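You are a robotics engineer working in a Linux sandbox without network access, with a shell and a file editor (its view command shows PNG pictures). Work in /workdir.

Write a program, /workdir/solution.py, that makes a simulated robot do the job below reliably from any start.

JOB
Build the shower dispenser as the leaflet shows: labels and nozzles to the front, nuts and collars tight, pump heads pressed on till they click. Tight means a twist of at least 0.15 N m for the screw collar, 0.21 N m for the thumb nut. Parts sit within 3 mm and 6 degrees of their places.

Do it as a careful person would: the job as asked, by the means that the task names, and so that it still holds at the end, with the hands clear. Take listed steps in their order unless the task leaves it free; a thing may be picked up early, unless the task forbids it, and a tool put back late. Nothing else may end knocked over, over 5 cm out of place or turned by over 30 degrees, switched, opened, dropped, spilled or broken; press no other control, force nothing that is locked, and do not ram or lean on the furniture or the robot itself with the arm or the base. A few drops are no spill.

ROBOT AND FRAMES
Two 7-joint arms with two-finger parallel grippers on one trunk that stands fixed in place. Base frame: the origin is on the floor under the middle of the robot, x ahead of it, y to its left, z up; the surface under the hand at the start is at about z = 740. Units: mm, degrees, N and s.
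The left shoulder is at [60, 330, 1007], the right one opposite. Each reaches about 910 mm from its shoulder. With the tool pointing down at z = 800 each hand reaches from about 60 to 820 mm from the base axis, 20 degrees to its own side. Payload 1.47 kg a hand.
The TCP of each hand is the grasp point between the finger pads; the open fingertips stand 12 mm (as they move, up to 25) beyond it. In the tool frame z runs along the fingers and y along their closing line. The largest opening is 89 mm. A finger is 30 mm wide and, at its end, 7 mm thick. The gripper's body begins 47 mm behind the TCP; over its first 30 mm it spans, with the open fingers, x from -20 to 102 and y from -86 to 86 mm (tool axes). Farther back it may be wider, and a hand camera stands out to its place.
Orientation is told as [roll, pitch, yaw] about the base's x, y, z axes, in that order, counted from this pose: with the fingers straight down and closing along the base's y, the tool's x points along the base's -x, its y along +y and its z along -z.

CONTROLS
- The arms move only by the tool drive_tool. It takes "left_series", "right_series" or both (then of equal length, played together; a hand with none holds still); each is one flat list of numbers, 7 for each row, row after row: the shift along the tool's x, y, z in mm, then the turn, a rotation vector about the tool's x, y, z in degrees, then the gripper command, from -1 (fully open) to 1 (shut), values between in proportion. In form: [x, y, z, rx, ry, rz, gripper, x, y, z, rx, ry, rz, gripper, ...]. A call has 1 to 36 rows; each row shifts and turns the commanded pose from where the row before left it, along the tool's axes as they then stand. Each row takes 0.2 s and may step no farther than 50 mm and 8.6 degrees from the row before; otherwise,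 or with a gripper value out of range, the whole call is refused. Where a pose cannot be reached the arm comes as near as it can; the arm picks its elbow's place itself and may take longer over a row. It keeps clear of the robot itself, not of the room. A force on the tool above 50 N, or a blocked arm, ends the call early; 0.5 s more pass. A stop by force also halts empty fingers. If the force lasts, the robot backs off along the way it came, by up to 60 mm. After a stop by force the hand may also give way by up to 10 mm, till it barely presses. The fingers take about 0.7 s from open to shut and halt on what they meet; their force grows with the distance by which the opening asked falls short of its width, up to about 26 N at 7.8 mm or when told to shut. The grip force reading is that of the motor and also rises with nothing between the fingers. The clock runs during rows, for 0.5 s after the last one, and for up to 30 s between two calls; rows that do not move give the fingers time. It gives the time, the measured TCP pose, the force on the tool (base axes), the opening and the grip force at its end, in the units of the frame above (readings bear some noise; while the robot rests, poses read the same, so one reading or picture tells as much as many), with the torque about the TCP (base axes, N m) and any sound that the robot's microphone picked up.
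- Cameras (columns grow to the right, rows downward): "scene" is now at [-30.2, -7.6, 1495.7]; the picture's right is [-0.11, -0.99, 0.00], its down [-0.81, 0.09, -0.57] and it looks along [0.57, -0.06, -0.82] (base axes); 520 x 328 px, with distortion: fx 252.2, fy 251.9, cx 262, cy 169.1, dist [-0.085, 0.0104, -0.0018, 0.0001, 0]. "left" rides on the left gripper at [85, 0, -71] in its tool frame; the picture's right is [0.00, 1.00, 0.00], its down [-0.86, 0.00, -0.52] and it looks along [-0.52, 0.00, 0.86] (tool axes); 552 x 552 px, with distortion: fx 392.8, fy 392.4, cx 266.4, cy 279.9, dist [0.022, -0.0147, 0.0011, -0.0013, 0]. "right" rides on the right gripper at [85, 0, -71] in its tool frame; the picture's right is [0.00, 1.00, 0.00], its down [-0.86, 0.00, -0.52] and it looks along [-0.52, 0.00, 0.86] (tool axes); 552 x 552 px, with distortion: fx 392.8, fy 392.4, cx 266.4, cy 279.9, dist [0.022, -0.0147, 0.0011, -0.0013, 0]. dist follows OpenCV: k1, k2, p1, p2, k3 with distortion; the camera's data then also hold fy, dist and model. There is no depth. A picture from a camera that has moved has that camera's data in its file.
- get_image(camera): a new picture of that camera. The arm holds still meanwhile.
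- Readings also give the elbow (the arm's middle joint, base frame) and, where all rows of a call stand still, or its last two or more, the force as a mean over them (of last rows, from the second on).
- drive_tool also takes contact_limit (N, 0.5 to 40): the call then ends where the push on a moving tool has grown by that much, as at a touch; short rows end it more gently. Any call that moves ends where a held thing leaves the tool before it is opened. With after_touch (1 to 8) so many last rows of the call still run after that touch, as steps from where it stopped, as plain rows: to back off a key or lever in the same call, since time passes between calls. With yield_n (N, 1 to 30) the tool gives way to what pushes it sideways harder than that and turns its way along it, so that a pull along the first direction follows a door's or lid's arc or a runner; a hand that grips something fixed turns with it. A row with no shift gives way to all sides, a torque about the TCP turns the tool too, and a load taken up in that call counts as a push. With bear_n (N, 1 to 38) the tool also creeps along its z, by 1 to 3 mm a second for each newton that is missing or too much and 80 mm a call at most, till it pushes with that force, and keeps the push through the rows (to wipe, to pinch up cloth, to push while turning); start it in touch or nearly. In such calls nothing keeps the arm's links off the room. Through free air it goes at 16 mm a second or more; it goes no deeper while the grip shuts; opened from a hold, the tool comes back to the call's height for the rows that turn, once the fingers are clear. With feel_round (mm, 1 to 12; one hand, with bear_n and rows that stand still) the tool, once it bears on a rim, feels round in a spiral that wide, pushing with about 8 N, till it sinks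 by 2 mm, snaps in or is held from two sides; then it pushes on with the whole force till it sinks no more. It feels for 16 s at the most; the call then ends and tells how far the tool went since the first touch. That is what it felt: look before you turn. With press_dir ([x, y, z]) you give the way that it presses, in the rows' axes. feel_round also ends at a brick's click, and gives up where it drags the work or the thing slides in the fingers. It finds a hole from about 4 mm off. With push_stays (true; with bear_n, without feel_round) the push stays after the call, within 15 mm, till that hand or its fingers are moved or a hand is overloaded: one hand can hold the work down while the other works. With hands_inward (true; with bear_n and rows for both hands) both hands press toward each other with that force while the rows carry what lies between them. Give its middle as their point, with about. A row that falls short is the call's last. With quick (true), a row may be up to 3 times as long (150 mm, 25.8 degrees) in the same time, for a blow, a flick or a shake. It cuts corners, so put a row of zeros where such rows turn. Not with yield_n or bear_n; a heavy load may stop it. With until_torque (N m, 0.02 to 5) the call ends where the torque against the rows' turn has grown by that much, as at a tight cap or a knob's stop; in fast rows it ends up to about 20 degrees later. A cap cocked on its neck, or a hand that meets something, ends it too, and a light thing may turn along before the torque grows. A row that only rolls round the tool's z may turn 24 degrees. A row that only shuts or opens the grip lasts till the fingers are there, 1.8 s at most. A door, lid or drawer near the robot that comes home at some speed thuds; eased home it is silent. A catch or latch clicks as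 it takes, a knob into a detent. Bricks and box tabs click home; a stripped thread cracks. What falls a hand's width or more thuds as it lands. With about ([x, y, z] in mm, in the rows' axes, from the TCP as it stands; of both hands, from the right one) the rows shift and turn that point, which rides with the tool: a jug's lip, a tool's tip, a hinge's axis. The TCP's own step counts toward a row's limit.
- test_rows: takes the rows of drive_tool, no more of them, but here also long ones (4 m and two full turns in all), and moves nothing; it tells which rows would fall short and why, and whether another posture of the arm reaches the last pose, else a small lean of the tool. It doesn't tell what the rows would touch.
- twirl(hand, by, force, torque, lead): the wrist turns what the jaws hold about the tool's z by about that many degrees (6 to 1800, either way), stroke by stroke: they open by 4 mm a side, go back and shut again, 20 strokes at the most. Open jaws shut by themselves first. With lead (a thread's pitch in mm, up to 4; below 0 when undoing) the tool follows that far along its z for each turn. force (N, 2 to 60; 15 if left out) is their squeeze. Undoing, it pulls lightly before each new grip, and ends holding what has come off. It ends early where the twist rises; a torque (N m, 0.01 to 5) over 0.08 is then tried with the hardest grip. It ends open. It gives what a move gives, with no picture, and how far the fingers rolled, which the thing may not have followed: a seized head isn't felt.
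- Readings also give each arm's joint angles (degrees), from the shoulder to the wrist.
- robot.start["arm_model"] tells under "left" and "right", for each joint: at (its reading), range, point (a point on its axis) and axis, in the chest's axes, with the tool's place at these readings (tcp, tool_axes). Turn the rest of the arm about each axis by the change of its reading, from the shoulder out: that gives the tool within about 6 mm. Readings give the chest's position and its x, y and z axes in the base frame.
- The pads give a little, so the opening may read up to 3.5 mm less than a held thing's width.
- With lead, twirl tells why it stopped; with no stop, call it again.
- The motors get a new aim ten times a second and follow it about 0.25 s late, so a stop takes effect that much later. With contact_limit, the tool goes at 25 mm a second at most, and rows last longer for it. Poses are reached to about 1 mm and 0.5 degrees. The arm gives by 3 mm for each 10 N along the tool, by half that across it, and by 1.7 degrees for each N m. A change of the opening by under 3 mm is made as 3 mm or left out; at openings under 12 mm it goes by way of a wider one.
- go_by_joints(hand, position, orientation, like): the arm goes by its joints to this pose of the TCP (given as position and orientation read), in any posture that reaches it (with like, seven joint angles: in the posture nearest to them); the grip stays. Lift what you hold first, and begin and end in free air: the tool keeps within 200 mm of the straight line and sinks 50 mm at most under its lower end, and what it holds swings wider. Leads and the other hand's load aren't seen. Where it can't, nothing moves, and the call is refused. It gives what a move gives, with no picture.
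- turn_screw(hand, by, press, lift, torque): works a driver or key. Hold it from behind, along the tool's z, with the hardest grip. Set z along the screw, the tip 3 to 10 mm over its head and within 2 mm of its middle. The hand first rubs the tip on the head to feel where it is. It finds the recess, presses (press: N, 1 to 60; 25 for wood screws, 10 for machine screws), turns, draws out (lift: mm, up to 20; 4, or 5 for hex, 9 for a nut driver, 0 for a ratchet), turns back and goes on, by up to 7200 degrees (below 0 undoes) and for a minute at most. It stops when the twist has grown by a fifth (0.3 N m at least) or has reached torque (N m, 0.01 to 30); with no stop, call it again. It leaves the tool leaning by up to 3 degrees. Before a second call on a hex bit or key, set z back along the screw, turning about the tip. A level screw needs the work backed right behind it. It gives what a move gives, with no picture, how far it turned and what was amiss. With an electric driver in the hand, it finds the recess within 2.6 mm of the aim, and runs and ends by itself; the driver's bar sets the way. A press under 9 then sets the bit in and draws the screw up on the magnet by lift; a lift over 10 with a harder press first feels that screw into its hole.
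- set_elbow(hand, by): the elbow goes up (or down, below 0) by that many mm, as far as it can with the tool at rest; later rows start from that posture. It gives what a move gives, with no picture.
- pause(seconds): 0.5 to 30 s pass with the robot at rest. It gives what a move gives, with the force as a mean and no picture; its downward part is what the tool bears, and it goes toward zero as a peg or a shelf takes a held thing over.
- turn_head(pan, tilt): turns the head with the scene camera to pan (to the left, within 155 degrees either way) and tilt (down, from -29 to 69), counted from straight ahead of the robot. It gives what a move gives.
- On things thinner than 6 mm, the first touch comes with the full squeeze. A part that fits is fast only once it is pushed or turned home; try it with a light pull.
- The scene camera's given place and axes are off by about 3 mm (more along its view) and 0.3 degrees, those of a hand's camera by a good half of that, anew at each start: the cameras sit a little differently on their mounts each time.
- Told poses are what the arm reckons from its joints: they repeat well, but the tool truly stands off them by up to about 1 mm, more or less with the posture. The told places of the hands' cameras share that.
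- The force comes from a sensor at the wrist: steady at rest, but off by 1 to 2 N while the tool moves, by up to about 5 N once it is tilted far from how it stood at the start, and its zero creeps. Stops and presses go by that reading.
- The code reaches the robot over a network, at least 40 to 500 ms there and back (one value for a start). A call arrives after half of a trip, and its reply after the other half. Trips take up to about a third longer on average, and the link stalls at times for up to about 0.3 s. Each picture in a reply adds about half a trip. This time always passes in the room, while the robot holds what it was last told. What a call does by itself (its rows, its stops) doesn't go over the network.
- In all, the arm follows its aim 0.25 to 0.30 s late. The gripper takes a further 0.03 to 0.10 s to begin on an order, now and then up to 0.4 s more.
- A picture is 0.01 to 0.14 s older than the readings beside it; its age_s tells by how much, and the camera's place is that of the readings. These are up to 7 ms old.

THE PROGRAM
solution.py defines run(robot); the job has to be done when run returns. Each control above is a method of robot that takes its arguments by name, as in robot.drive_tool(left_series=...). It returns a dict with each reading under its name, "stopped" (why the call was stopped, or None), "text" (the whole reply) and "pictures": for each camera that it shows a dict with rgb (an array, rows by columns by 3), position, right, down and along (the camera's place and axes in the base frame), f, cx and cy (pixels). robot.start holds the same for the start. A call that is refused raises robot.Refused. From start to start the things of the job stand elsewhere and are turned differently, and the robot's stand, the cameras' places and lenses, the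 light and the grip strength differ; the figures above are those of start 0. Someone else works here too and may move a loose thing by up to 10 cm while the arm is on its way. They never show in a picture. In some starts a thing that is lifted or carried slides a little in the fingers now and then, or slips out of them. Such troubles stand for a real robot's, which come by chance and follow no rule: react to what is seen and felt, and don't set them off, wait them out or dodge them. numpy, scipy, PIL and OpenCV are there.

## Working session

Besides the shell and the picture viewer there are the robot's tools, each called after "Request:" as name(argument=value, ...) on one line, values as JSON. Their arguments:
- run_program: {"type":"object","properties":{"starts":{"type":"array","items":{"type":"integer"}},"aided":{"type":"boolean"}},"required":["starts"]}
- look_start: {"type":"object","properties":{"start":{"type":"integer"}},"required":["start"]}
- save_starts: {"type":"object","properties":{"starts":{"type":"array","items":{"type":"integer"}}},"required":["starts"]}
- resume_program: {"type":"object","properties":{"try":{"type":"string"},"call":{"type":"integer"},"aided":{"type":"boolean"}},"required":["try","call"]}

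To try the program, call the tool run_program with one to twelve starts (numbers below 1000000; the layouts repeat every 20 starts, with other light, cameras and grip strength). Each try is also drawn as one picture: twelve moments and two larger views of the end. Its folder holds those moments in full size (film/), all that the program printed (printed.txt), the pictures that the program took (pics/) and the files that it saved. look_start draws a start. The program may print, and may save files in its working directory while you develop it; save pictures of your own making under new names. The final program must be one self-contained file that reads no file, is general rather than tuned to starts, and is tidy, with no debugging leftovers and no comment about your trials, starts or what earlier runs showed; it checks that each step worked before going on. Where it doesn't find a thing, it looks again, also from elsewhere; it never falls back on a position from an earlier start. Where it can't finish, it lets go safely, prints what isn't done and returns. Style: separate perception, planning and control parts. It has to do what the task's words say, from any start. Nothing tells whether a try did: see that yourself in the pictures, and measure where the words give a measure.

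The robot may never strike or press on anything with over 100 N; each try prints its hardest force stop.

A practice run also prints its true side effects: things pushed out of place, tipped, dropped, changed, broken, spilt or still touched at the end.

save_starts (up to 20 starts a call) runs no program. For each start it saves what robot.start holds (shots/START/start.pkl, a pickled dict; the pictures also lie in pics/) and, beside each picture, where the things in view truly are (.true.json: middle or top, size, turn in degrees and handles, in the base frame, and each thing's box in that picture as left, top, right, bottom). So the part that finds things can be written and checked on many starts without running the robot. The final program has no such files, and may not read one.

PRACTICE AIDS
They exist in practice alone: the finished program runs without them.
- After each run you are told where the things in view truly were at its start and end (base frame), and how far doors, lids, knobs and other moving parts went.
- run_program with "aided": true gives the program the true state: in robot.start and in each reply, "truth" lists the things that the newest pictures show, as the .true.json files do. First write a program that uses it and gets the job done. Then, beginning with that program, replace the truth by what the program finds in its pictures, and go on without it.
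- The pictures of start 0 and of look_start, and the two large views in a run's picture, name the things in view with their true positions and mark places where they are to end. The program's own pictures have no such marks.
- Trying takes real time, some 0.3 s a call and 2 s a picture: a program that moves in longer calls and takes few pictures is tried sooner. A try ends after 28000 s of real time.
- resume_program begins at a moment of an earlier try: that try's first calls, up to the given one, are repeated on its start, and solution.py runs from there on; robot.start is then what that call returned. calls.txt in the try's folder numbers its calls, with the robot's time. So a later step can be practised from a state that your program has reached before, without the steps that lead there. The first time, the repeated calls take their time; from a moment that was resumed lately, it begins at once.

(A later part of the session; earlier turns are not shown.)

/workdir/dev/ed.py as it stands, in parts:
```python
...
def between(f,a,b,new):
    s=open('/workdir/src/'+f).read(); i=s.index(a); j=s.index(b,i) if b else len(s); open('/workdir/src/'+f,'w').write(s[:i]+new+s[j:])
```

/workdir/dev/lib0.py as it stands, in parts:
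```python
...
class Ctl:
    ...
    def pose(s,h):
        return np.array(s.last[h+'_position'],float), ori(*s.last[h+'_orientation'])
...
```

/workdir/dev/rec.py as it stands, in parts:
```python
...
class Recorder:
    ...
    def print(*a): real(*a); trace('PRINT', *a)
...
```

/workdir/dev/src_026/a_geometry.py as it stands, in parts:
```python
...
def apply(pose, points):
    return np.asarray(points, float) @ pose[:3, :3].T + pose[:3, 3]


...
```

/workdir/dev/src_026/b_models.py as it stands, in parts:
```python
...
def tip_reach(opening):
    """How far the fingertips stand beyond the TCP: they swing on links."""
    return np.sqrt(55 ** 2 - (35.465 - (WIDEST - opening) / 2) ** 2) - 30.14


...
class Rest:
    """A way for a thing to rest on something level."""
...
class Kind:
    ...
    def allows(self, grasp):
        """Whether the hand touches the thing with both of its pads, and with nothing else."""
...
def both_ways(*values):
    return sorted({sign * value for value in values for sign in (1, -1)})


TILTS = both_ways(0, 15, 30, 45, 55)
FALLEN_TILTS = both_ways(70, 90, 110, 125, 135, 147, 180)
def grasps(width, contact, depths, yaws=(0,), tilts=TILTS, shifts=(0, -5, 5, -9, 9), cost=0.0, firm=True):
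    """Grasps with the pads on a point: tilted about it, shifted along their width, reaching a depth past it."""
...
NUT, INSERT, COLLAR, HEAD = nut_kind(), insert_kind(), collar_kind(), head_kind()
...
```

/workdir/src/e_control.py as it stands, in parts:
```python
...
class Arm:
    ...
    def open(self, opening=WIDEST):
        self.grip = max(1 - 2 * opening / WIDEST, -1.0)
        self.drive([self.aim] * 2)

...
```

```bash
cd /workdir; cat src/e_control.py src/f_job.py
```

```text
# ======================================================================================
# Control
# ======================================================================================

def row_steps(start, poses, step, turn=8.0):
    """The shifts and turns, along the tool's axes, that lead through the poses in small steps."""
    steps = []
    for pose in poses:
        change = inv(start) @ pose
        spin = turn_of(change)
        count = int(np.ceil(max(norm(change[:3, 3]) / step, norm(spin) / turn, 1) - 1e-6))
        steps += [[*(change[:3, 3] @ frame(turn=spin * i / count)[:3, :3] / count), *(spin / count)]
                  for i in range(count)]
        start = pose
    return steps


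class Arm:
    """One arm, with its gripper and its camera."""

    ELBOW_UP = [-29, -30, 0, 125, 0, 85, -139]

    def __init__(self, robot, hand):
        self.robot, self.hand = robot, hand
        self.mount, self.table_colour = CAMERA_MOUNT, None
        self.grip, self.heard, self.is_parked = -1.0, "", False
        self.note(robot.start)
        self.aim = self.tool

    def note(self, reply):
        """Takes the readings from a reply."""
        self.tool = tool_frame(reply[self.hand + "_position"], *reply[self.hand + "_orientation"])
        self.opening = reply[self.hand + "_gripper_width"]
        self.force = np.array(reply[self.hand + "_force"], float)
        self.heard += str(reply.get("heard") or "")
        return reply

    def series(self, steps):
        return {self.hand + "_series": [float(value) for step in steps for value in (*step, self.grip)]}

    def drive(self, poses, step=30.0, **options):
        """Moves through the poses. Tells whether a touch ended the move."""
        steps, self.is_parked = row_steps(self.aim, poses, step), False
        for first in range(0, len(steps), 36):
            stopped = self.note(self.robot.drive_tool(**self.series(steps[first:first + 36]), **options))["stopped"]
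            if stopped:
                self.aim = self.tool
                if "as much as was asked" not in stopped:
                    raise Trouble(f"the {self.hand} arm {stopped}")
                return True
        self.aim = poses[-1]
        return False

    def can_follow(self, corners):
        """Whether the robot itself finds every pose along the corners in reach."""
        steps = row_steps(self.aim, winding(self.hand, self.aim, corners, 250, 60), 1000, 180)
        try:
            return "fall short" not in self.robot.test_rows(**self.series(steps[:36]))["text"]
        except self.robot.Refused:
            return False

    def travel(self, corners):
        """Goes through free air along a route."""
        self.drive(winding(self.hand, self.aim, corners))
        self.pause()
        distance, angle = gap_between(self.tool, corners[-1])
        if distance > 8 or angle > 4:
            raise Trouble(f"the {self.hand} arm ended {distance:.0f} mm and {angle:.0f} degrees short of its pose")

    def pause(self):
        self.note(self.robot.pause(seconds=0.5))

    def stop(self):
        """Takes where the tool is for its aim."""
        self.pause()
        self.aim = self.tool

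    def settle(self, pose, within=0.5):
        """Makes a short move through free air, and corrects it by the readings."""
        for _ in range(4):
            distance, angle = gap_between(self.tool, pose)
            if distance < within and angle < 0.25:
                return
            self.aim = self.tool
            self.drive([pose], 12)

    def feel(self, pose, limit=4.0, step=1.5):
        """Moves slowly toward a pose. Tells whether it touched something."""
        return self.drive([pose], step, contact_limit=limit)

    def feel_round(self, force):
        """Bears down and feels round in a spiral. Tells whether the held thing has sunk into a hole."""
        down = (-self.tool[2, :3]).tolist()
        reply = self.robot.drive_tool(**self.series([[0] * 6] * 5), bear_n=force, feel_round=2.5, press_dir=down)
        self.note(reply)
        self.aim = self.tool
        trace("felt", reply["stopped"])  #DEV
        return "it sank" in (reply["stopped"] or "")

    def back_off(self, height):
        self.drive([raised(self.aim, height)], 12)

    def open(self, opening=WIDEST):
        self.grip = max(1 - 2 * opening / WIDEST, -1.0)
        self.drive([self.aim] * 2)

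    def shut(self):
        self.grip = 1.0
        self.drive([self.aim] * 3)

    def twirl(self, by, lead, torque):
        """Turns what is between the jaws. Gives why it stopped, if it did, and how far the fingers rolled."""
        reply = self.note(self.robot.twirl(hand=self.hand, by=by, force=15, torque=torque, lead=lead))
        self.aim, self.grip = self.tool, 1 - 2 * self.opening / WIDEST
        return reply["stopped"], abs(reply.get("fingers rolled", by))

    def park(self, corners):
        """Goes out of the way along a route, and takes up the posture with the elbow up."""
        self.drive(corners)
        self.open()
        home = parked(self.hand)
        try:
            self.note(self.robot.go_by_joints(hand=self.hand, position=home[:3, 3].tolist(),
                                              orientation=[0, 0, SIDE[self.hand] * 70], like=self.ELBOW_UP))
        except self.robot.Refused:
            self.pause()
        self.aim, self.is_parked = self.tool, True

    def photo(self):
        """A picture from the arm at rest, with the tool's pose and the opening."""
        self.pause()
        return self.robot.get_image(camera=self.hand)["pictures"][self.hand], self.tool, self.opening

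    def view_of(self, picture, tool, opening):
        return View(picture, tool @ self.mount).without(tool, finger_hulls(round(opening)))

    def look(self):
        view = self.view_of(*self.photo())
        view.classify(self.table_colour)
        return view

    def scan(self, places):
        """Takes pictures from above the places, given as (x, y, yaw) for the left hand."""
        side, photos = SIDE[self.hand], []
        for x, y, yaw in places:
            self.travel([tool_frame((x, side * y, CEILING - 20), yaw=side * yaw)])
            photos.append(self.photo())
        self.park(winding(self.hand, self.aim, [parked(self.hand)]))
        if self.table_colour is None:
            self.mount = camera_mount([photo[0] for photo in photos])
            self.table_colour = table_colour([self.view_of(*photo) for photo in photos])
        views = [self.view_of(*photo) for photo in photos]
        for view in views:
            view.classify(self.table_colour)
        return views


# ======================================================================================
# The job
# ======================================================================================

FIRST_SCAN = ((300, 350, 20), (470, 350, 15), (640, 350, 15), (640, 110, 0), (470, 110, 0), (300, 110, 0))
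SECOND_SCAN = ((230, 480, 90), (420, 560, 130), (600, 420, 180), (620, 140, 180), (450, 140, 180), (450, 360, 180),
               (250, 250, 90), (220, 60, 0))
SEEN = 0.4          # this share of a thing's edges has to show in a close picture
ATTEMPTS = 8        # for each step, counting those that only move its part to a better place
NUDGES = (0, -2.5, 2.5, 0, -4.5, 4.5)   # from try to try at a seat, along the pads, where the camera tells least


class Job:
    """Finds the parts and fits them one by one, looking and feeling whether each step has worked."""

    def __init__(self, robot):
        self.robot, self.steps = robot, leaflet_steps()
        self.arms = {hand: Arm(robot, hand) for hand in SIDE}
        self.world, self.views = None, []
        self.in_doubt = True        # whether things may have moved since the table was looked over
        self.room_made = False
        self.plan, self.hold = None, None   # what a hand is about, and the tool's pose in the held thing's frame
        self.tried = collections.Counter()

    # ---------------------------------------------------------------- what is where

    @property
    def base(self):
        return self.world.of(BASE)[0]

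    def built(self):
        return self.world.of(BASE) + [step.part for step in self.steps if step.part]

    def loose(self, kind):
        return [thing for thing in self.world.of(kind) if thing not in self.built()]

    def seat(self, step):
        """Where the part of a step belongs, centred on the part that it goes on."""
        seat = self.base.pose @ frame(step.seat)
        if step.on and step.on.part:
            seat[:2, 3] = apply(step.on.part.pose, (0, 0, step.on.kind.corners[:, 2].max()))[:2]
        return seat

    def missing(self):
        return [kind for kind, count in STOCK.items() for _ in range(count - len(self.world.of(kind)))]

    def survey(self, step):
        """Looks over the whole table, and from other sides too if something is missing."""
        laid_out = not (self.world and self.world.of(BASE))
        self.views.clear()
        for scan in (FIRST_SCAN, SECOND_SCAN):
            self.views += [view for arm in self.arms.values() for view in arm.scan(scan)]
            self.world = self.world or World(self.views)
            if laid_out:
                scene = View(self.robot.get_image(camera="scene")["pictures"]["scene"])
                scene.classify(table_colour([scene]))
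                self.world.take_stock(self.views, scene)
            else:
                self.follow_changes(step)
            trace("survey", len(self.world.things), [kind.name for kind in self.missing()])  #DEV
            if not self.missing():
                break
        if not self.world.of(BASE):
            raise Trouble("the base is not to be seen")
        self.in_doubt = self.room_made = False

    def follow_changes(self, step):
        """Forgets the things that are no longer where they were, and looks for them."""
        built = self.built()
        if not self.world.still_shows(self.base, self.views):
            self.world.find_again(built, self.views)
        for thing in self.world.besides(*built):
            if thing.kind not in (LEAFLET, BAR_REST) and not self.world.still_shows(thing, self.views):
                self.world.forget(thing)
        for kind in self.missing():
            self.seek(kind, step)

    def special_places(self, kind, step):
        """Guesses at a thing that is in its holder, or on its seat."""
        heights = np.unique([0, step.loose, step.entry]) if kind is step.kind else []
        return self.world.in_holder(kind) + [Thing(kind, raised(self.seat(step), height)) for height in heights]

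    def seek(self, kind, step):
        """Looks for a thing that has fallen or been moved, and examines the likeliest places."""
        guesses = self.special_places(kind, step) + self.world.lying_anyhow(kind, self.views)
        examined = []
        for merit, guess in ranked(guesses, self.views, self.world.things, World.LEVEL):
            is_new = all(norm(guess.centre - place) > 30 for place in examined)
            if merit > World.ENOUGH / 4 and len(examined) < 3 and is_new and self.world.has_room_for(guess):
                trace("seek", kind.name, merit * 100, guess.centre, guess.lean)  #DEV
                if self.examine(guess, step):
                    return
                examined.append(guess.centre)

    def examine(self, guess, step):
        """Looks from several sides at where a thing may be. Adds it to the world if it is there."""
        views = [view for bearing in (180, 60, -60) for view in self.look_from(guess, bearing, 170)]
        nearby = [other for other in self.special_places(guess.kind, step) if norm(other.centre - guess.centre) < 40]
        return bool(views) and self.world.identify(guess, nearby, views, self.views)

    def look_from(self, thing, bearing, height):
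        """Has a parked hand take a picture of a thing, with the camera toward the bearing."""
        for hand, route in itertools.islice(viewpoints(self.world.things, thing, bearing, height), 6):
            arm = self.arms[hand]
            if arm.can_follow(route):
                arm.travel(route)
                view = arm.look()
                self.withdraw(arm, thing)
                return [view]
        return []

    def read_label(self, thing):
        """Finds where a thing has its label, looking at further sides if need be."""
        views = list(self.views)
        for turn in range(4):
            sides = find_label(thing, views, self.world.things)
            if not sides:
                return
            toward = sum(sides[:2]) if turn == 0 else sides[turn % len(sides)]
            views += self.look_from(thing, heading(toward), 200)
        self.world.forget(thing)
        raise Trouble(f"the label of the {thing.kind.name} is not to be seen")

    def sight(self, thing, views, spread):
        """Finds a thing anew in close pictures; the last of them has to show it."""
        others = self.world.besides(thing)
        fit = fit_closely(thing, views, others, spread)
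        last = fit_thing(Thing(thing.kind, fit.pose), views[-1:], others, (0.5, 0.5, 0.5, 0, 0, 0), (2,))
        trace(f"sight {fit.support:.2f} {last.support:.2f} {last.count}", change(thing.pose, fit.pose))  #DEV
        if last.support < SEEN:
            self.world.forget(thing)
            raise Trouble(f"the {thing.kind.name} is no longer where it was")
        thing.pose = kept_level(thing.pose, fit, views[-1])

    def find_seat(self, step, views):
        """Measures the dispenser, and the part that the step's part goes on, in close pictures."""
        built = self.built()
        before = self.base.pose  #DEV
        fit = fit_together(built, views, self.world.besides(*built), (1.5, 1.5, 1.5, 0, 0, 0.3))
        trace(f"built {fit.support:.2f} {fit.count}", change(before, fit.pose))  #DEV
        if fit.support < SEEN * 0.8 and fit.count > 100:
            raise Trouble("the dispenser is no longer where it was")
        if step.on:
            fit = fit_thing(step.on.part, views, self.world.things, (1, 1, 1, 0, 0, 0), (6, 4, 3, 2, 2))
            trace(f"on {fit.support:.2f} {fit.count}", change(step.on.part.pose, fit.pose)[:3], change(step.on.part.pose, kept_level(step.on.part.pose, fit, views[-1]))[:2])  #DEV
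            step.on.part.pose = kept_level(step.on.part.pose, fit, views[-1])

    # ---------------------------------------------------------------- taking and carrying

    def workable(self, candidates):
        """The first of the plans that has not failed before, and that the arm can follow from where it is."""
        for plan in itertools.islice(candidates, 25):
            route = [*plan.approach, plan.pick.tool, *plan.carry, plan.place.tool]
            if self.tried[plan.pick.hand, plan.pick.grasp] < 2 and self.arms[plan.pick.hand].can_follow(route):
                return plan
            trace("short", plan.pick.hand)  #DEV
        return None

    def take(self, plan):
        """Grasps a thing, looking at it from above and from close by."""
        arm, thing, grasp = self.arms[plan.pick.hand], plan.thing, plan.pick.grasp
        self.plan, thing.pose = plan, plan.pick.pose
        turning = 0 if thing.kind.period == ROUND and abs(thing.pose[2, 2]) > 0.99 else 4
        arm.travel(plan.approach)
        arm.open(plan.pick.opening)
        views = []
        for spread in (3, 2):
            views.append(arm.look())
            self.sight(thing, views, (spread, spread, 2, 0, 0, turning))
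            arm.settle(raised(thing.pose @ grasp.hold, HOVER - 15))
        if arm.feel(thing.pose @ grasp.hold, step=3) and arm.tool[2, 3] > (thing.pose @ grasp.hold)[2, 3] + 3.5:
            self.world.forget(thing)
            raise Trouble(f"something is in the way of the fingers at the {thing.kind.name}")
        self.sight(thing, views + [arm.look()], (1, 1, 2, 0, 0, turning))
        arm.settle(thing.pose @ grasp.hold, 1.0)
        arm.shut()
        self.world.forget(thing)
        trace("width", arm.opening, change(thing.pose @ grasp.hold, arm.tool, arm.tool))  #DEV
        if not -4 < arm.opening - grasp.width < 2.5:
            raise Trouble(f"the fingers missed the {thing.kind.name}")
        view = arm.look()
        self.hold = inv(fit_gripped(thing, grasp, view, arm.tool, self.world.things, turning / 2)) @ arm.tool
        return arm

    def lift_out(self, arm, height):
        if arm.feel(raised(arm.aim, height), 12, 3):
            self.hold = None
            raise Trouble(f"the {self.plan.thing.kind.name} does not come free")

    def carry(self, arm):
        """Lifts the held thing, gently at first, and takes it to above its place."""
        plan = self.plan
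        hulls = hand_hulls(plan.pick.grasp.width, plan.thing.kind, plan.pick.grasp.hold)
        routes = Room(self.world.things).low_routes(arm.hand, arm.aim, plan.carry[-1], hulls)
        route = next(filter(arm.can_follow, routes), plan.carry)
        trace("route", np.array([pose[:3, 3] for pose in route]).round().astype(int).tolist())  #DEV
        self.lift_out(arm, min(route[0][2, 3] - arm.aim[2, 3], 18))
        arm.travel([raised(arm.aim, route[0][2, 3] - arm.aim[2, 3]), *route])

    def check_hold(self, arm):
        """Looks where the held thing is in the fingers. Gives the view of what lies beyond it."""
        thing, view = self.plan.thing, arm.look()
        thing.pose = arm.tool @ inv(self.hold)
        fit = fit_held(thing, view, arm.tool, self.world.things)
        if arm.opening < 3 or fit.support < SEEN / 2:
            raise Trouble(f"the {thing.kind.name} is not in the fingers as it was")
        thing.pose, self.hold = fit.pose, inv(fit.pose) @ arm.tool
        return view.without(thing.pose, thing.kind.solids)

    def let_go(self, arm, opening=None):
        """Counts the held thing among the resting ones again, and opens the fingers."""
        thing = self.plan.thing
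        thing.pose, self.hold = arm.tool @ inv(self.hold), None
        self.world.things.append(thing)
        if opening:
            arm.open(opening)
        return thing

    def withdraw(self, arm, *guesses):
        """Parks an empty hand."""
        if not arm.is_parked:
            room = Room([*self.world.things, *guesses])
            route = room.route(arm.hand, arm.aim, parked(arm.hand), hand_hulls(arm.opening))
            arm.park(winding(arm.hand, arm.aim, route or [raised(arm.aim, 100), parked(arm.hand)]))

    def put_down(self, arm, stance):
        """Lowers the held thing from above a pose till it touches, and lets it go."""
        goal = stance.pose @ self.hold
        arm.settle(raised(goal, 20))
        arm.feel(raised(goal, -2.5), 4, 2)
        thing = self.let_go(arm, stance.opening)
        thing.pose[2, 3] = stance.pose[2, 3]
        arm.back_off(HOVER)
        self.withdraw(arm)
        return thing

    def relay(self, plan, step):
        """Takes a thing to an open place on the table."""
        trace("RELAY", plan.thing.kind.name, plan.pick.hand, plan.cost, plan.thing.centre, plan.thing.lean, plan.place.pose[:3, 3], Thing(None, plan.place.pose).lean)  #DEV
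        arm = self.take(plan)
        self.carry(arm)
        self.check_hold(arm)
        thing = self.put_down(arm, plan.place)
        if thing.lean > 2 or thing.pose[2, 3] > TABLE + 0.5:
            self.world.forget(thing)
            self.examine(thing, step)

    # ---------------------------------------------------------------- fitting a part

    def lower_in(self, arm, step, goal, nudge):
        """Lowers the held part onto its seat, feeling round where it is caught. Tells whether it went in."""
        def height():
            return arm.tool[2, 3] - goal[2, 3]

        def is_home(slack=step.slack):
            trace(f"touch h={height():.1f}", (arm.tool - goal)[:2, 3], arm.force, arm.heard)  #DEV
            return "snap" in arm.heard if step.clicks else height() < step.loose + slack

        arm.heard = ""
        arm.settle(frame(nudge * np.cross(goal[:3, 1], UP)) @ raised(goal, height()), 0.5)
        for _ in range(3):
            for limit in (7, 18) if step.clicks else (3.5, 8):
                arm.feel(raised(arm.aim, goal[2, 3] - 2 - 0.6 * limit - arm.aim[2, 3]), limit)
                if is_home():
                    return True
            before = height()
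            if step.clicks and before < 2.5:
                return True
            is_in_hole = arm.feel_round(20 if step.clicks else 9)
            if is_home() or (is_in_hole and before - height() < 1 and is_home(2 * step.slack)):
                return True
            if not is_in_hole or before - height() < 2:
                break
        return False

    def put_in(self, arm, step, alike, is_on_seat):
        """Brings the held part onto its seat, with a new look before each try. Gives the tool's goal."""
        views = []
        for turn, nudge in enumerate(NUDGES):
            for above in (5,) if turn else () if is_on_seat else (25, 5):
                aim = raised(self.seat(step) @ alike @ self.hold, step.entry + above)
                if aim[2, 3] > arm.tool[2, 3] + 3:
                    self.lift_out(arm, aim[2, 3] - arm.tool[2, 3])
                arm.settle(aim, 1.5)
                views = views[-1:] + [self.check_hold(arm)]
                self.find_seat(step, views)
            goal = self.seat(step) @ alike @ self.hold
            if self.lower_in(arm, step, goal, nudge):
                return goal
        raise Trouble(f"the {step.name} does not go in")

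    def tighten(self, arm, step, height):
        """Screws a nut or collar down till the twist has risen to its torque."""
        turns_left = (height + 4) / step.lead * 360
        while turns_left > 0:
            stopped, rolled = arm.twirl(float(np.clip(turns_left, 60, 1800)), step.lead, step.torque)
            trace("twirl", stopped, rolled, arm.tool[2, 3], arm.heard)  #DEV
            if stopped and "torque asked for" in stopped:
                return
            turns_left -= max(rolled, 200)
        raise Trouble(f"the {step.name} does not get tight")

    def fit_part(self, plan, step):
        """Takes a part to its place and makes it fast."""
        trace("PLAN", step.name, plan.pick.hand, plan.cost, plan.thing.centre, plan.thing.lean, "tilt", np.degrees(np.arcsin(plan.place.tool[2, 0])))  #DEV
        alike = inv(raised(self.seat(step), step.loose)) @ plan.place.pose
        distance, angle = gap_between(plan.pick.pose, plan.place.pose)
        is_on_seat = distance < step.loose + 3 and angle < 10
        arm = self.take(plan)
        if not is_on_seat:
            self.carry(arm)
        goal = self.put_in(arm, step, alike, is_on_seat)
        height = max(arm.tool[2, 3] - goal[2, 3], 0)
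        from_above = self.seat(step) @ alike @ step.kind.grasps[0].hold
        is_from_above = gap_between(arm.tool, raised(from_above, height))[0] < 2
        part = self.let_go(arm, None if step.torque and is_from_above else plan.place.opening)
        if step.torque and not is_from_above:
            arm.back_off(25)
            arm.settle(raised(from_above, height + 25))
            arm.feel(raised(from_above, height), step=3)
        if step.torque:
            self.tighten(arm, step, height)
        arm.back_off(HOVER - 15)
        self.confirm(arm, step, part, alike)
        self.withdraw(arm)

    def confirm(self, arm, step, part, alike):
        """Looks whether a part sits in its place."""
        view, built = arm.look(), self.built()
        part.pose = self.seat(step) @ alike
        fit_together(built, [view], self.world.besides(*built), (1.5, 1.5, 1.5, 0, 0, 0.3))
        part.pose = self.seat(step) @ alike
        fit = fit_closely(part, [view], self.world.things, (1, 1, 3, 0, 0, 0 if step.kind.period == ROUND else 3))
        trace(f"confirm {fit.support:.2f} {fit.count}", change(part.pose, fit.pose))  #DEV
        distance, angle = gap_between(part.pose, fit.pose)
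        if fit.support < SEEN or distance > 4 or angle > 5:
            self.world.forget(part)
            raise Trouble(f"the {step.name} does not sit in its place")
        part.pose, step.part = kept_level(part.pose, fit, view), part

    # ---------------------------------------------------------------- the whole

    def make_room(self, step):
        """Moves into the open a small part that could not be grasped beside the finished dispenser."""
        for kind in (COLLAR, HEAD):
            its_step = next(other for other in self.steps if other.kind is kind)
            earlier, seat = self.steps[:self.steps.index(its_step)], self.seat(its_step)
            for thing in self.loose(kind):
                later = [other for other in self.world.things if other.kind not in [one.kind for one in earlier]]
                later += [Thing(one.kind, self.seat(one)) for one in earlier]
                if not is_handy(later, thing, seat, its_step):
                    plan = self.workable(plans_to_relay(self.world, later, thing, seat, its_step))
                    if plan:
                        self.relay(plan, step)
        self.room_made = True

    def do_step(self, step):
        """One attempt at a step: it fits the part, or moves it to where it can be grasped better."""
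        if self.in_doubt or not self.loose(step.kind):
            self.survey(step)
        if step.kind in BOTTLES.values() and not self.room_made:
            self.make_room(step)
        things, seat = self.loose(step.kind), self.seat(step)
        if not things:
            raise Trouble(f"no {step.kind.name} is to be found")
        for thing in things:
            if thing.kind.label and not thing.front_known:
                self.read_label(thing)
        on_seat = [thing for thing in things if norm((thing.centre - apply(seat, thing.kind.centre))[:2]) < 30]
        firsts = [next(plans_to_seat(self.world.things, thing, seat, step), None) for thing in on_seat or things]
        for first in sorted(filter(None, firsts), key=lambda plan: plan.cost):
            plan = self.workable(plans_to_seat(self.world.things, first.thing, seat, step))
            if plan:
                return self.fit_part(plan, step)
        for thing in sorted(on_seat or things, key=lambda thing: thing.lean):
            plan = self.workable(plans_to_relay(self.world, self.world.things, thing, seat, step))
            if plan:
                return self.relay(plan, step)
        self.tried.clear()
        self.world.things = self.world.besides(*things)
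        raise Trouble(f"there is no way to take the {step.kind.name} to its place")

    def put_back(self, arm):
        """Returns the held thing to where it was taken from."""
        plan = self.plan
        hulls = hand_hulls(arm.opening, plan.thing.kind, self.hold)
        route = Room(self.world.things).route(arm.hand, arm.aim, raised(plan.pick.tool, plan.lift), hulls)
        if route is None:
            raise Trouble(f"there is no way back with the {plan.thing.kind.name}")
        self.lift_out(arm, route[0][2, 3] - arm.aim[2, 3])
        arm.travel(route)
        arm.feel(raised(plan.pick.tool, 20), step=3)
        self.put_down(arm, plan.pick)

    def recover(self, arm):
        """After trouble: puts back what a hand holds, and parks it."""
        for last_resort in (False, True, True):
            try:
                if arm.is_parked:
                    break
                arm.stop()
                if self.hold is not None and arm.opening > 3 and not last_resort:
                    self.put_back(arm)
                else:
                    arm.open(min(arm.opening + 8, WIDEST))
                    self.withdraw(arm)
            except (Trouble, self.robot.Refused) as trouble:
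                print(f"Trouble: {trouble}.")

    def attempt(self, step):
        self.plan = self.hold = None
        try:
            self.do_step(step)
        except (Trouble, self.robot.Refused) as trouble:
            print(f"Trouble: {trouble}.")
            for arm in self.arms.values():
                self.recover(arm)
            if self.plan:
                self.tried[self.plan.pick.hand, self.plan.pick.grasp] += 1
            self.in_doubt = True

    def build(self):
        for arm in self.arms.values():
            arm.park([raised(arm.aim, CEILING - arm.aim[2, 3]), parked(arm.hand)])
        for step in self.steps:
            self.tried.clear()
            for _ in range(ATTEMPTS):
                if not step.part:
                    self.attempt(step)
            if not step.part:
                return


def run(robot):
    job = Job(robot)
    job.build()
    undone = [step.name for step in job.steps if not step.part]
    print("Not done: " + ", ".join(undone) + "." if undone else "The dispenser is built.")
```

```bash
cd /workdir; cat dev/h.py dev/rec.py dev/t4.py dev/build.sh dev/mkx.py dev/st.py; cat /tmp/d1.py; ls runs | tail -30
```

```text
import sys,glob,pickle,time,os; sys.path.insert(0,'/workdir/dev')
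from lg import load,pics,tile,bgr
exec(''.join(open(f).read() for f in sorted(glob.glob('/workdir/src/[a-z]_*.py'))+['/workdir/dev/rec.py']))
np.set_printoptions(suppress=True,precision=2,linewidth=170)
def tool_of(r,h): return tool_frame(r[h+'_position'],*r[h+'_orientation'])
def hand_view(pic,tool,mount,w):
    v=View(pic,tool@mount).without(tool,finger_hulls(round(w))); v.tool=tool; v.w=w; return v
_S=None
def survey(s):
    global _S
    _S=_S or pickle.load(open('/workdir/dev/set.pkl','rb')); d=_S[s]
    M={h:camera_mount([p['pic'] for p in d['pics'] if p['hand']==h][:6]) for h in SIDE}
    V=[View(p['pic']) if p['hand']=='scene' else hand_view(p['pic'],tool_of(p['r'],p['hand']),M[p['hand']],p['r'][p['hand']+'_gripper_width']) for p in d['pics']]
    for v,p in zip(V,d['pics']): v.camera=p['hand']
    for c in ('scene','left','right'):
        W=[v for v in V if v.camera==c]; tab=table_colour(W)
        for v in W: v.classify(tab)
    return V,truth_things(d['truth'])
def truth_things(tr):
    out=[]; C={'shampoo':'orange','conditioner':'green','body':'blue'}
    for t in tr:
        n=t['name']; c=C.get(n.split()[0]); x,y,z=t['centre']; yaw=t['yaw']+90
        k=BOTTLES[c] if 'bottle' in n else TAGS[c] if n.endswith(' tag') else {'locking bar':BAR,'thumb nut':NUT,'screw collar':COLLAR,'pump head':HEAD,'pump insert':INSERT}.get(n)
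        if k is None: continue
        T=frame((x,y,t['foot_top_z'][0]),(0,0,yaw))
        if k is HEAD: T=T@frame((10.5,0,0))
        if k is BAR: T[2,3]=t['centre'][2]-2.2
        th=Thing(k,T); th.t=t; out.append(th)
    return out
def oldviews(run):
    return [hand_view(l['pic'],l['tool'],l['mount'],l['w']) for l in pickle.load(open(sorted(glob.glob(f'/workdir/runs/{run}*'))[0]+'/views.pkl','rb'))]
def draw(view,things,others=(),scale=3,box=None,gain=1.4,mask=False,centre=None,flip=True):
    im=(255*(view.smooth[...,::-1]/64/255.)**(1/gain)).astype(np.uint8)
    if mask: im=np.where(view.open[...,None]>0,im,(im//2+np.array([90,0,0],np.uint8)))
    im=cv2.resize(im,None,fx=scale,fy=scale,interpolation=cv2.INTER_CUBIC)
    for t in things:
        E=visible_edges(t,view,[o for o in list(others)+list(things) if o is not t])
        for p in (view.project(apply(t.pose,E[:,:3]))+0.5)*scale-0.5: cv2.circle(im,(int(p[0]*16),int(p[1]*16)),14,(0,0,255),-1,cv2.LINE_AA,4)
    if box:
        c=(view.project(things[0].centre if centre is None else centre)+.5)*scale; im=cv2.getRectSubPix(im,(box,box),(float(c[0]),float(c[1])))
    return im[::-1,::-1].copy() if flip else im
def show(ims,cols,n=None,labels=None): cv2.imwrite('/workdir/v/a.png',tile(ims,cols,n or ims[0].shape[1],labels))
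def pz(T): return np.r_[T[:3,3],turn_of(T)]
def calib(make,p0,cases,steps,spread,rounds=4,reach=3,sig=0.6,verbose=True):
    """cases: list of [pose, views, others]"""
    p=np.array(p0,float); steps=np.array(steps,float)
    def cost(k):
        tot=0;n=0
        for pose,views,others in cases:
            for v in views:
                E=visible_edges(Thing(k,pose),v,others)
                if not len(E): continue
                E=moved_edges(pose,E); px,ac,st=find_edges(v,E,reach); m=((v.project(E[:,:3])-px)*ac).sum(1)
                tot+=(np.minimum(st/5,1)*(np.exp(-.5*(m/sig)**2)+.3*np.exp(-.5*(m/(4*sig))**2))).sum(); n+=len(m)
        return tot/n
    for r in range(rounds):
        k=make(*p)
        for c in cases: c[0]=fit_thing(Thing(k,c[0]),c[1],c[2],spread,(max(reach,3),2,2)).pose
        best=cost(k)
        for i in np.flatnonzero(steps):
            for sgn in (1,-1):
                moved=False
                for _ in range(8):
                    q=p.copy(); q[i]+=sgn*steps[i]; c=cost(make(*q))
                    if c<=best: break
                    p,best,moved=q,c,True
                if moved: break
        if verbose: print(r,round(best,3),p)
        if r%2: steps/=2
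    return p

PAL={'table':(140,180,200),'pale':(255,255,255),'dark':(0,0,0),'wood':(30,70,130),'brass':(0,230,230),'orange':(0,120,255),'green':(0,200,0),'blue':(255,60,0)}
def toneimg(t): return np.clip(sum(t[k][...,None]/255.*np.array(c) for k,c in PAL.items()),0,255).astype(np.uint8)

def runviews(run,classify=True):
    L=load(run); M={h:camera_mount([p['pic'] for p in pics(L) if p['hand']==h][:6]) for h in SIDE}; V=[]
    for p in pics(L):
        v=View(p['pic']) if p['hand']=='scene' else hand_view(p['pic'],tool_of(p['r'],p['hand']),M[p['hand']],p['r'][p['hand']+'_gripper_width'])
        v.camera=p['hand']; v.call=p['i']; v.truth=p['truth']; V.append(v)
    if classify:
        for c in {v.camera for v in V}:
            W=[v for v in V if v.camera==c]; tab=table_colour(W[:6])
            for v in W: v.classify(tab)
    return V

KINDS={k.name:k for k in [BASE,LEAFLET,BAR,NUT,INSERT,COLLAR,HEAD,STAND,RACK,BAR_REST,*BOTTLES.values(),*TAGS.values()]}
def found_world(s):
    th,table=pickle.load(open('/workdir/dev/found.pkl','rb'))[s]; W=World.__new__(World); W.table=table; W.things=[Thing(KINDS[n],p,True) for n,p in th]; return W

def topview(things,centre,half=150,n=470,tools=()):
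    im=np.full((n,n,3),225,np.uint8); k=n/2/half
    def P(p): return np.int32(np.c_[n/2-(p[:,1]-centre[1])*k,n/2-(p[:,0]-centre[0])*k])
    S=sorted([(apply(t.pose,s.corners),s.tone) for t in things for s in t.kind.solids],key=lambda a:a[0][:,2].max())
    for c,tone in S:
        h=cv2.convexHull(P(c)); cv2.fillConvexPoly(im,h,PAL.get(tone,(150,150,150)) if tone!='dark' else (70,70,70)); cv2.polylines(im,[h],True,(0,0,0),1)
    for T,hulls in tools:
        for h in hulls: cv2.polylines(im,[cv2.convexHull(P(apply(T,h.corners)))],True,(0,0,255),1)
    return im

def state_world():
    th,table=pickle.load(open('/workdir/dev/state.pkl','rb')); W=World.__new__(World); W.table=table; W.things=[Thing(KINDS[n],p,True) for n,p in th]; return W

def callviews(run,calls,classify=True):
    """views of the given get_image calls only (low memory)"""
    f=open(sorted(glob.glob(f'/workdir/runs/{run}*'))[0]+'/log.pkl','rb'); first={'left':[],'right':[]}; want={}; i=-1; last=None
    while i<max(calls):
        try: n,kw,r=pickle.load(f)
        except EOFError: break
        i+=1
        if n=='get_image' and kw['camera'] in first:
            h=kw['camera']; item=(r['pictures'][h],tool_of(last,h),last[h+'_gripper_width'])
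            if len(first[h])<6: first[h].append(item)
            if i in calls: want[i]=(h,item)
        elif isinstance(r,dict) and 'left_position' in r: last=r
    M={h:camera_mount([p[0] for p in first[h]]) for h in SIDE if first[h]}
    C={h:table_colour([hand_view(p[0],p[1],M[h],p[2]) for p in first[h]]) for h in M}
    out={}
    for i,(h,p) in want.items():
        v=hand_view(p[0],p[1],M[h],p[2]); v.camera=h; v.call=i; v.mount=M[h]
        if classify: v.classify(C[h])
        out[i]=v
    return out
def crop(v,centre,box=300,scale=3): return draw(v,[],scale=scale,box=box,centre=np.array(centre,float))


# ---- development recorder (never part of the final file)
import pickle as _pickle, time as _time
DEBUG = []
_trace = []; _count = [0]
def trace(*a):
    f = lambda v: np.array2string(np.round(v, 1) + 0.0, separator=',', suppress_small=True).replace(' ', '') if isinstance(v, np.ndarray) else '%.1f' % v if isinstance(v, float) else str(v)
    if _trace: _trace[0].write(f'{_count[0]} ' + ' '.join(map(f, a)) + '\n'); _trace[0].flush()
    elif VERBOSE: __builtins__.print(*map(f, a)) if hasattr(__builtins__, 'print') else __builtins__['print'](*map(f, a))
VERBOSE = False
def change(a, b, axes=None):
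    R = np.eye(3) if axes is None else axes[:3, :3]
    return np.r_[(b - a)[:3, 3] @ R, turn_of(b @ inv(a)) @ R]
class Recorder:
    def __init__(s, robot):
        s.robot = robot; s.Refused = robot.Refused; s.start = robot.start; s.file = open('log.pkl', 'wb')
        _trace.append(open('trace.txt', 'w'))
        s.put('start', {}, robot.start)
    def put(s, name, kw, r):
        if isinstance(r, dict):
            r = dict(r)
            if r.get('pictures'): r['pictures'] = {k: dict(p, rgb=np.asarray(p['rgb'])) for k, p in r['pictures'].items()}
            if r.get('heard') and 'snap' not in str(r['heard']): trace('HEARD', r['heard'])
        _pickle.dump((name, kw, r), s.file); s.file.flush()
    def __getattr__(s, name):
        def call(**kw):
            _count[0] += 1
            try: r = getattr(s.robot, name)(**kw)
            except s.Refused as e:
                s.put(name, kw, 'REFUSED ' + str(e)); trace('REFUSED', name, e); raise
            s.put(name, kw, r); return r
        return call
_run = run
def run(robot):
    global print
    real = print
    def print(*a): real(*a); trace('PRINT', *a)
    _run(Recorder(robot))
"""python3 dev/t4.py KIND N : planner on fallen parts"""
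exec(open('/workdir/dev/h.py').read())
class FakeArm:
    def can_follow(s,r): return True
def settle_pose(kind,pose):
    rest=max(((r,a) for r in kind.rests for a in kind.alike),key=lambda ra:(ra[0].pose@ra[1])[2,:3]@pose[2,:3]); R=rest[0].pose@rest[1]
    yaw=turn_of(pose@inv(R)); M=(pose@inv(R))[:3,:3]; y=np.degrees(np.arctan2(M[1,0]-M[0,1],M[0,0]+M[1,1]))
    c=apply(pose,kind.centre); return frame((c[0],c[1],TABLE),(0,0,y))@R,kind.rests.index(rest[0])
def one(arg):
    name,seed=arg; cv2.setNumThreads(1); rng=np.random.default_rng(seed); s=seed%20
    W=found_world(s); t0=time.time()
    job=Job.__new__(Job); job.steps=leaflet_steps(); job.world=W; job.tried=collections.Counter(); job.arms={h:FakeArm() for h in SIDE}
    job.in_doubt=False; job.room_made=True; log=[]
    st=[x for x in job.steps if name in x.kind.name][-1]
    for x in job.steps[:job.steps.index(st)]:
        th=job.loose(x.kind)[0]; th.pose=job.seat(x); x.part=th
    th=job.loose(st.kind)[0]; W.forget(th); k=st.kind; r=(seed//3)%len(k.rests) if k not in BOTTLES.values() else 1
    for _ in range(999):
        p=job.base.pose[:3,3]+(-110,0,0)+rng.normal(size=3)*(110,190,0); th.pose=frame(p,(0,0,rng.uniform(0,360)))@k.rests[r].pose
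        if W.inside_table(p)>20 and not any(Room([o]).gap(th.pose,k.solids)<0.5 for o in W.things): break
    W.things.append(th); th.front_known=True; gap=Room(W.besides(th)).gap(th.pose,k.solids); first=th.pose.copy()
    def relay(plan,step):
        plan.thing.pose,n=settle_pose(k,plan.place.pose); log.append(f'R{n}:{plan.cost:.0f}')
    def fit_part(plan,step):
        log.append(f'{plan.pick.hand[0]}{plan.cost:.0f}'); step.part=plan.thing
    job.relay,job.fit_part=relay,fit_part
    for _ in range(5):
        if st.part: break
        try: job.do_step(st)
        except Trouble as e: log.append('!!'); break
    return bool(st.part),f'{seed} rest{r} {p[0]:.0f},{p[1]:.0f} gap {gap:.0f} '+' '.join(log)+f' {time.time()-t0:.0f}s',first
if __name__=='__main__':
    from multiprocessing import Pool
    for name in sys.argv[1].split(','):
        R=Pool(2).map(one,[(name,i) for i in eval(sys.argv[2])],1)
        print(name,sum(r[0] for r in R),'/',len(R)); print(' | '.join(r[1] for r in R if r[0] or 0) if len(sys.argv)>3 else '',*[r[1] for r in R if not r[0]],sep='\n')
#!/bin/bash
# dev/build.sh [final]
cd /workdir
if [ "$1" = final ]; then cat src/[a-z]_*.py | grep -v '#DEV$' > solution.py; else cat src/[a-z]_*.py dev/rec.py $1 > solution.py; fi
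python3 -c "import ast;ast.parse(open('solution.py').read())"; wc -l solution.py
"""python3 dev/mkx.py X Y DONE [extra file]: build that starts with DONE steps already built"""
import sys,os
x,y,n=sys.argv[1:4]
open('/workdir/dev/x3.py','w').write(f'''
_winit = World.__init__
def _run(robot):
    job = Job(robot)
    def init(self, views):
        _winit(self, views)
        base = Thing(BASE, frame(({x}, {y}, TABLE))); self.things = [base]
        for step in job.steps[:{n}]:
            step.part = Thing(step.kind, base.pose @ frame(step.seat), True); self.things.append(step.part)
        fit_together(self.things, views, [], (5, 5, 1, 0, 0, 1)); fit_together(self.things, views, [], (5, 5, 1, 0, 0, 1))
    World.__init__ = init
    job.build()
    print("undone", [step.name for step in job.steps if not step.part])
'''+(open(sys.argv[4]).read() if len(sys.argv)>4 else ''))
os.system('/workdir/dev/build.sh dev/x3.py')
"""python3 dev/st.py RUNPREFIX [all]: one line per step that was not plain"""
import sys,glob,re,numpy as np
for run in sorted(glob.glob(f'/workdir/runs/{sys.argv[1]}*')):
    print('==',run[-11:]); cur=None; rows=[]
    for l in open(run+'/trace.txt'):
        p=l.split()
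        if len(p)<2: continue
        if p[1] in('PLAN','RELAY'):
            m=re.match(r'\d+ (\w+) (.*?) (left|right) ',l); cur=[p[0]+(' R ' if p[1]=='RELAY' else ' ')+m[2].replace(' of the','').replace(' bottle','')+' '+m[3][0]]; rows.append(cur)
        elif cur is None: continue
        elif p[1]=='touch': cur.append('h'+p[2][2:]+p[3]+('*' if 'snap' in l else ''))
        elif p[1]=='felt': cur.append('F' if 'sank' in l else 'f')
        elif p[1]=='held':
            v=np.array(eval(p[5]))
            if np.linalg.norm(v[:3])>2 or float(p[2])<0.5: cur.append('HELD'+p[2]+str(v[:3]).replace(' ',','))
        elif p[1]=='PRINT': cur.append('!!'+' '.join(p[3:9]))
        elif p[1]=='HEARD': cur.append('HEARD '+' '.join(p[2:]))
        elif p[1]=='confirm':
            v=np.array(eval(p[4]))
            if abs(v[5])>2.5 or abs(v[2])>2.5 or float(p[2])<0.6: cur.append('CONF'+p[2]+p[4])
    for r in rows:
        if len(r)>2+('head' in r[0]) or len(sys.argv)>2: print(' '.join(r)[:330])
exec(open('/workdir/dev/h.py').read())
k=KINDS[sys.argv[1]]; room=Room([])
for ri,r in enumerate(k.rests):
    print('rest',ri,'z of body',apply(r.pose,[(0,0,0),(0,0,18.5),(-33,0,10)]).round(1).tolist())
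    C=collections.Counter()
    for g in k.grasps:
        picks=[best_stance(room,'right',g,equivalents(k,frame((400,-200,TABLE),(0,0,y))@r.pose),HOVER) for y in range(0,360,45)]
        n=sum(p is not None for p in picks)
        if not n: continue
        L=[j for j,r2 in enumerate(k.rests) if r2.slack and best_stance(room,'right',g,landings(k,r2,[frame((400,-200,TABLE),(0,0,y)) for y in range(0,360,45)],g),25)]
        tilt=round(np.degrees(np.arccos(-(r.pose@g.hold)[2,2])))
        C[(g.width,tilt,n,tuple(L),g.firm)]+=1
    print(sorted(C.items()))
015_start16
015_start17
015_start18
015_start19
016_start0
017_start0
018_start2
018_start4
019_start4
020_start4
021_start4
022_start20
022_start21
022_start23
022_start25
022_start26
022_start27
022_start28
022_start29
022_start30
022_start31
023_start4
024_start27
025_start27
026_start14
026_start17
026_start2
026_start20
026_start28
026_start29
```

```bash
cd /workdir; cat > /tmp/d2.py <<'E'
exec(open('/workdir/dev/h.py').read())
k=HEAD
print(collections.Counter((g.width,g.firm) for g in k.grasps))
for r in k.rests:
    P=apply(r.pose,k.corners); low=P[P[:,2]<0.8]
    print(r.turn, 'low pts', low.min(0), low.max(0), 'top', P[:,2].max(), 'com', apply(r.pose,[(0,0,9)]))
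for side in (1,-1):
  for g in grasps(43.7, (-11.8, side * 5.3, 10.3), (2.2,), (90 - side * 14, 270 - side * 14), (90,135), (0,), 4, False):
    pts=apply(inv(g.hold),k.skin); between = pts[(np.abs(pts[:, 0]) < 14.5) & (pts[:, 2] < tip_reach(g.width) - 0.5), 1]
    print(side, g.hold[:3,1], g.hold[:3,2], between.max(), between.min(), [ (r.pose@g.hold)[2,1:3] for r in k.rests[1:3]], k.allows(g))
E
python3 /tmp/d2.py; python3 /tmp/d1.py "pump head"; ls start0 start0/pics; ls v | head -40
```

```text
Counter({(22, True): 460, (44.6, False): 70, (6.6, False): 26, (22, False): 2})
(0, 0) low pts [  0.32 -11.     0.  ] [22.32 11.    0.  ] top 18.5 com [[11.32  0.    9.  ]]
(90, -14) low pts [-20.3   -7.25   0.  ] [13.64  9.25  0.67] top 21.758348993962173 com [[10.98  0.25 10.88]]
(-90, -14) low pts [-20.3   -9.25   0.  ] [13.64  7.25  0.67] top 21.758348993962173 com [[10.98 -0.25 10.88]]
(180, 0) low pts [ 2.32 -9.    0.  ] [20.32  9.    0.  ] top 18.5 com [[11.32  0.    9.5 ]]
1 [-0.97  0.24 -0.  ] [-0.24 -0.97 -0.  ] -1.8525011197539136 -23.404928605770962 [array([-0., -1.]), array([-0.47,  0.88])] False
1 [-0.97  0.24  0.  ] [-0.17 -0.69  0.71] -1.8525011197539136 -23.610850113716086 [array([ 0.  , -0.71]), array([-0.47,  0.62])] False
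1 [ 0.97 -0.24 -0.  ] [ 0.24  0.97 -0.  ] 23.610850113716076 -20.09097578261732 [array([-0.,  1.]), array([ 0.47, -0.88])] False
1 [ 0.97 -0.24  0.  ] [0.17 0.69 0.71] 23.610850113716076 -20.090975782617313 [array([-0.  ,  0.71]), array([ 0.47, -0.62])] False
-1 [-0.97 -0.24  0.  ] [ 0.24 -0.97 -0.  ] 20.09097578261732 -23.610850113716076 [array([-0.47, -0.88]), array([0., 1.])] False
-1 [-0.97 -0.24  0.  ] [ 0.17 -0.69  0.71] 20.090975782617313 -23.610850113716076 [array([-0.47, -0.62]), array([0.  , 0.71])] False
-1 [0.97 0.24 0.  ] [-0.24  0.97 -0.  ] 23.40492860577096 1.85250111975391 [array([0.47, 0.88]), array([ 0., -1.])] False
-1 [ 0.97  0.24 -0.  ] [-0.17  0.69  0.71] 23.610850113716076 1.8525011197539136 [array([0.47, 0.62]), array([ 0.  , -0.71])] False
rest 0 z of body [[11.3, 0.0, 0.0], [11.3, 0.0, 18.5], [-21.7, 0.0, 10.0]]
[((6.6, 0, 8, (0,), False), 4), ((6.6, 15, 8, (0,), False), 8), ((6.6, 30, 8, (0,), False), 6), ((6.6, 45, 6, (0,), False), 1), ((22, 0, 7, (0,), True), 40), ((22, 0, 8, (0,), True), 20), ((22, 15, 7, (0,), True), 39), ((22, 15, 8, (0,), True), 21), ((22, 30, 7, (0,), True), 18), ((22, 30, 8, (0,), True), 18), ((22, 45, 6, (0,), True), 4), ((22, 45, 7, (0,), True), 6), ((22, 45, 8, (0,), True), 2), ((22, 55, 6, (0,), True), 2), ((22, 55, 8, (0,), True), 2), ((44.6, 0, 8, (0,), False), 10), ((44.6, 20, 8, (0,), False), 14), ((44.6, 20, 8, (0, 1), False), 1), ((44.6, 20, 8, (0, 2), False), 1), ((44.6, 30, 8, (0,), False), 8), ((44.6, 40, 8, (0,), False), 6)]
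rest 1 z of body [[11.0, 9.2, 10.9], [11.0, -9.2, 10.9], [-21.0, -0.8, 2.9]]
[]
rest 2 z of body [[11.0, -9.2, 10.9], [11.0, 9.2, 10.9], [-21.0, 0.8, 2.9]]
[]
rest 3 z of body [[11.3, 0.0, 18.5], [11.3, -0.0, 0.0], [-21.7, -0.0, 8.5]]
[((22, 0, 8, (), False), 2)]
start0:
pics

start0/pics:
000_left.json
000_left.png
000_right.json
000_right.png
000_scene.json
000_scene.png
a.png
b.png
m0.png
m1.png
```

```bash
cd /workdir; cat dev/ed.py; cat > /tmp/e.py <<'E'
exec(open('/workdir/dev/ed.py').read())
B='src/b_models.py'
between(B,'''    rests = [Rest((13, 18), 360, slack=33)''','''    return Kind("pump head"''','''    rests = [Rest((13, 18), 360, slack=33), *(Rest((4, 11), 360, (side, -14), 15) for side in (90, -90)),
             Rest((8, 18), 360, (180, 0), 5)]
    holds = (grasps(22, (0, 0, 9.5), (6, 4), (0, 180))
             + grasps(22, (0, 0, 9.5), (6, 4), (-15, 15, 165, 195), TILTS[1:-1], cost=1.5)
             + grasps(22, (0, 0, 9), (6,), (0, 180), (165, 180, 195), (0, -6, 6), firm=False)
             + grasps(18.5, (0, 0, 9.25), (0,), firm=False)[:0]
             + grasps(6.6, (-27, 0, 12), (4,), (0, 180), TILTS[1:-1], (0, -4, 4), 9, False)
             + grasps(45.6, (-11.8, 0, 12), (4, 7), (90, 270), both_ways(0, 20, 40, *FALLEN_TILTS[-8:]),
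                      both_ways(0, 5, 9), 6, False))
    for side in (1, -1):
        holds += grasps(44.5, (-12.3, -side * 3, 11), (3.5, 2.5), (90 - side * 14, 270 - side * 14),
                        both_ways(35, 45, 60, 75, 90, 105, 120, 135, 145), both_ways(0, 6, 9, 12), 4, False)
''')
E
python3 /tmp/e.py; cat > /tmp/d3.py <<'E'
exec(open('/workdir/dev/h.py').read())
k=HEAD
for r in k.rests:
    P=apply(r.pose,k.corners); i,j=P[:,0].argmin(),P[:,0].argmax(); print(r.turn,P[i],P[j],P[j,0]-P[i,0],k.corners[i],k.corners[j])
E
python3 /tmp/d3.py; python3 /tmp/d1.py "pump head"
```

```text
def sub(f,a,b,n=1):
    s=open('/workdir/src/'+f).read(); assert s.count(a)>=1,(f,a); open('/workdir/src/'+f,'w').write(s.replace(a,b) if n==0 else s.replace(a,b,n))
def between(f,a,b,new):
    s=open('/workdir/src/'+f).read(); i=s.index(a); j=s.index(b,i) if b else len(s); open('/workdir/src/'+f,'w').write(s[:i]+new+s[j:])
(0, 0) [-22.32   0.    12.85] [22.32  0.    0.  ] 44.63599499464875 [-33.64   0.    12.85] [11.  0.  0.]
(90, -14) [-21.84  -3.23   4.29] [21.86  9.25  9.25] 43.7018258963334 [-33.44   1.55  12.48] [10.16 -4.21  0.  ]
(-90, -14) [-21.84   3.23   4.29] [21.86 -9.25  9.25] 43.7018258963334 [-33.44  -1.55  12.48] [10.16  4.21  0.  ]
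(180, 0) [-22.32  -0.     5.65] [22.32  0.   18.5 ] 44.63599499464875 [-33.64   0.    12.85] [11.  0.  0.]
rest 0 z of body [[11.3, 0.0, 0.0], [11.3, 0.0, 18.5], [-21.7, 0.0, 10.0]]
[((6.6, 0, 8, (0,), False), 4), ((6.6, 15, 8, (0,), False), 8), ((6.6, 30, 8, (0,), False), 6), ((6.6, 45, 6, (0,), False), 1), ((22, 0, 7, (0,), True), 40), ((22, 0, 8, (0,), True), 20), ((22, 15, 7, (0,), True), 39), ((22, 15, 8, (0,), True), 21), ((22, 30, 7, (0,), True), 18), ((22, 30, 8, (0,), True), 18), ((22, 45, 6, (0,), True), 4), ((22, 45, 7, (0,), True), 6), ((22, 45, 8, (0,), True), 2), ((22, 55, 6, (0,), True), 2), ((22, 55, 8, (0,), True), 2), ((44.6, 0, 8, (0,), False), 10), ((44.6, 20, 8, (0,), False), 14), ((44.6, 20, 8, (0, 1), False), 1), ((44.6, 20, 8, (0, 2), False), 1), ((44.6, 30, 8, (0,), False), 8), ((44.6, 40, 8, (0,), False), 6)]
rest 1 z of body [[11.0, 9.2, 10.9], [11.0, -9.2, 10.9], [-21.0, -0.8, 2.9]]
[]
rest 2 z of body [[11.0, -9.2, 10.9], [11.0, 9.2, 10.9], [-21.0, 0.8, 2.9]]
[]
rest 3 z of body [[11.3, 0.0, 18.5], [11.3, -0.0, 0.0], [-21.7, -0.0, 8.5]]
[((22, 0, 8, (), False), 2)]Traceback (most recent call last):
  File "/tmp/e.py", line 3, in <module>
    between(B,'''    rests = [Rest((13, 18), 360, slack=33)''','''    return Kind("pump head"''','''    rests = [Rest((13, 18), 360, slack=33), *(Rest((4, 11), 360, (side, -14), 15) for side in (90, -90)),
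    ~~~~~~~^^^^^^^^^^^^^^^^^^^^^^^^^^^^^^^^^^^^^^^^^^^^^^^^^^^^^^^^^^^^^^^^^^^^^^^^^^^^^^^^^^^^^^^^^^^^^^^^^^^^^^^^^^^^^^^^^^^^^^^^^^^^^^^^^^^^^^^^^^^^^^^^^^^^^^^^^^^^^^^^^^^^^^^^^^^^^^^^^^^^^^^^^^^^^^^^^^
                 Rest((8, 18), 360, (180, 0), 5)]
                 ^^^^^^^^^^^^^^^^^^^^^^^^^^^^^^^^
    ...<9 lines>...
                            both_ways(35, 45, 60, 75, 90, 105, 120, 135, 145), both_ways(0, 6, 9, 12), 4, False)
                            ^^^^^^^^^^^^^^^^^^^^^^^^^^^^^^^^^^^^^^^^^^^^^^^^^^^^^^^^^^^^^^^^^^^^^^^^^^^^^^^^^^^^
    ''')
    ^^^^
  File "<string>", line 4, in between
FileNotFoundError: [Errno 2] No such file or directory: '/workdir/src/src/b_models.py'
```

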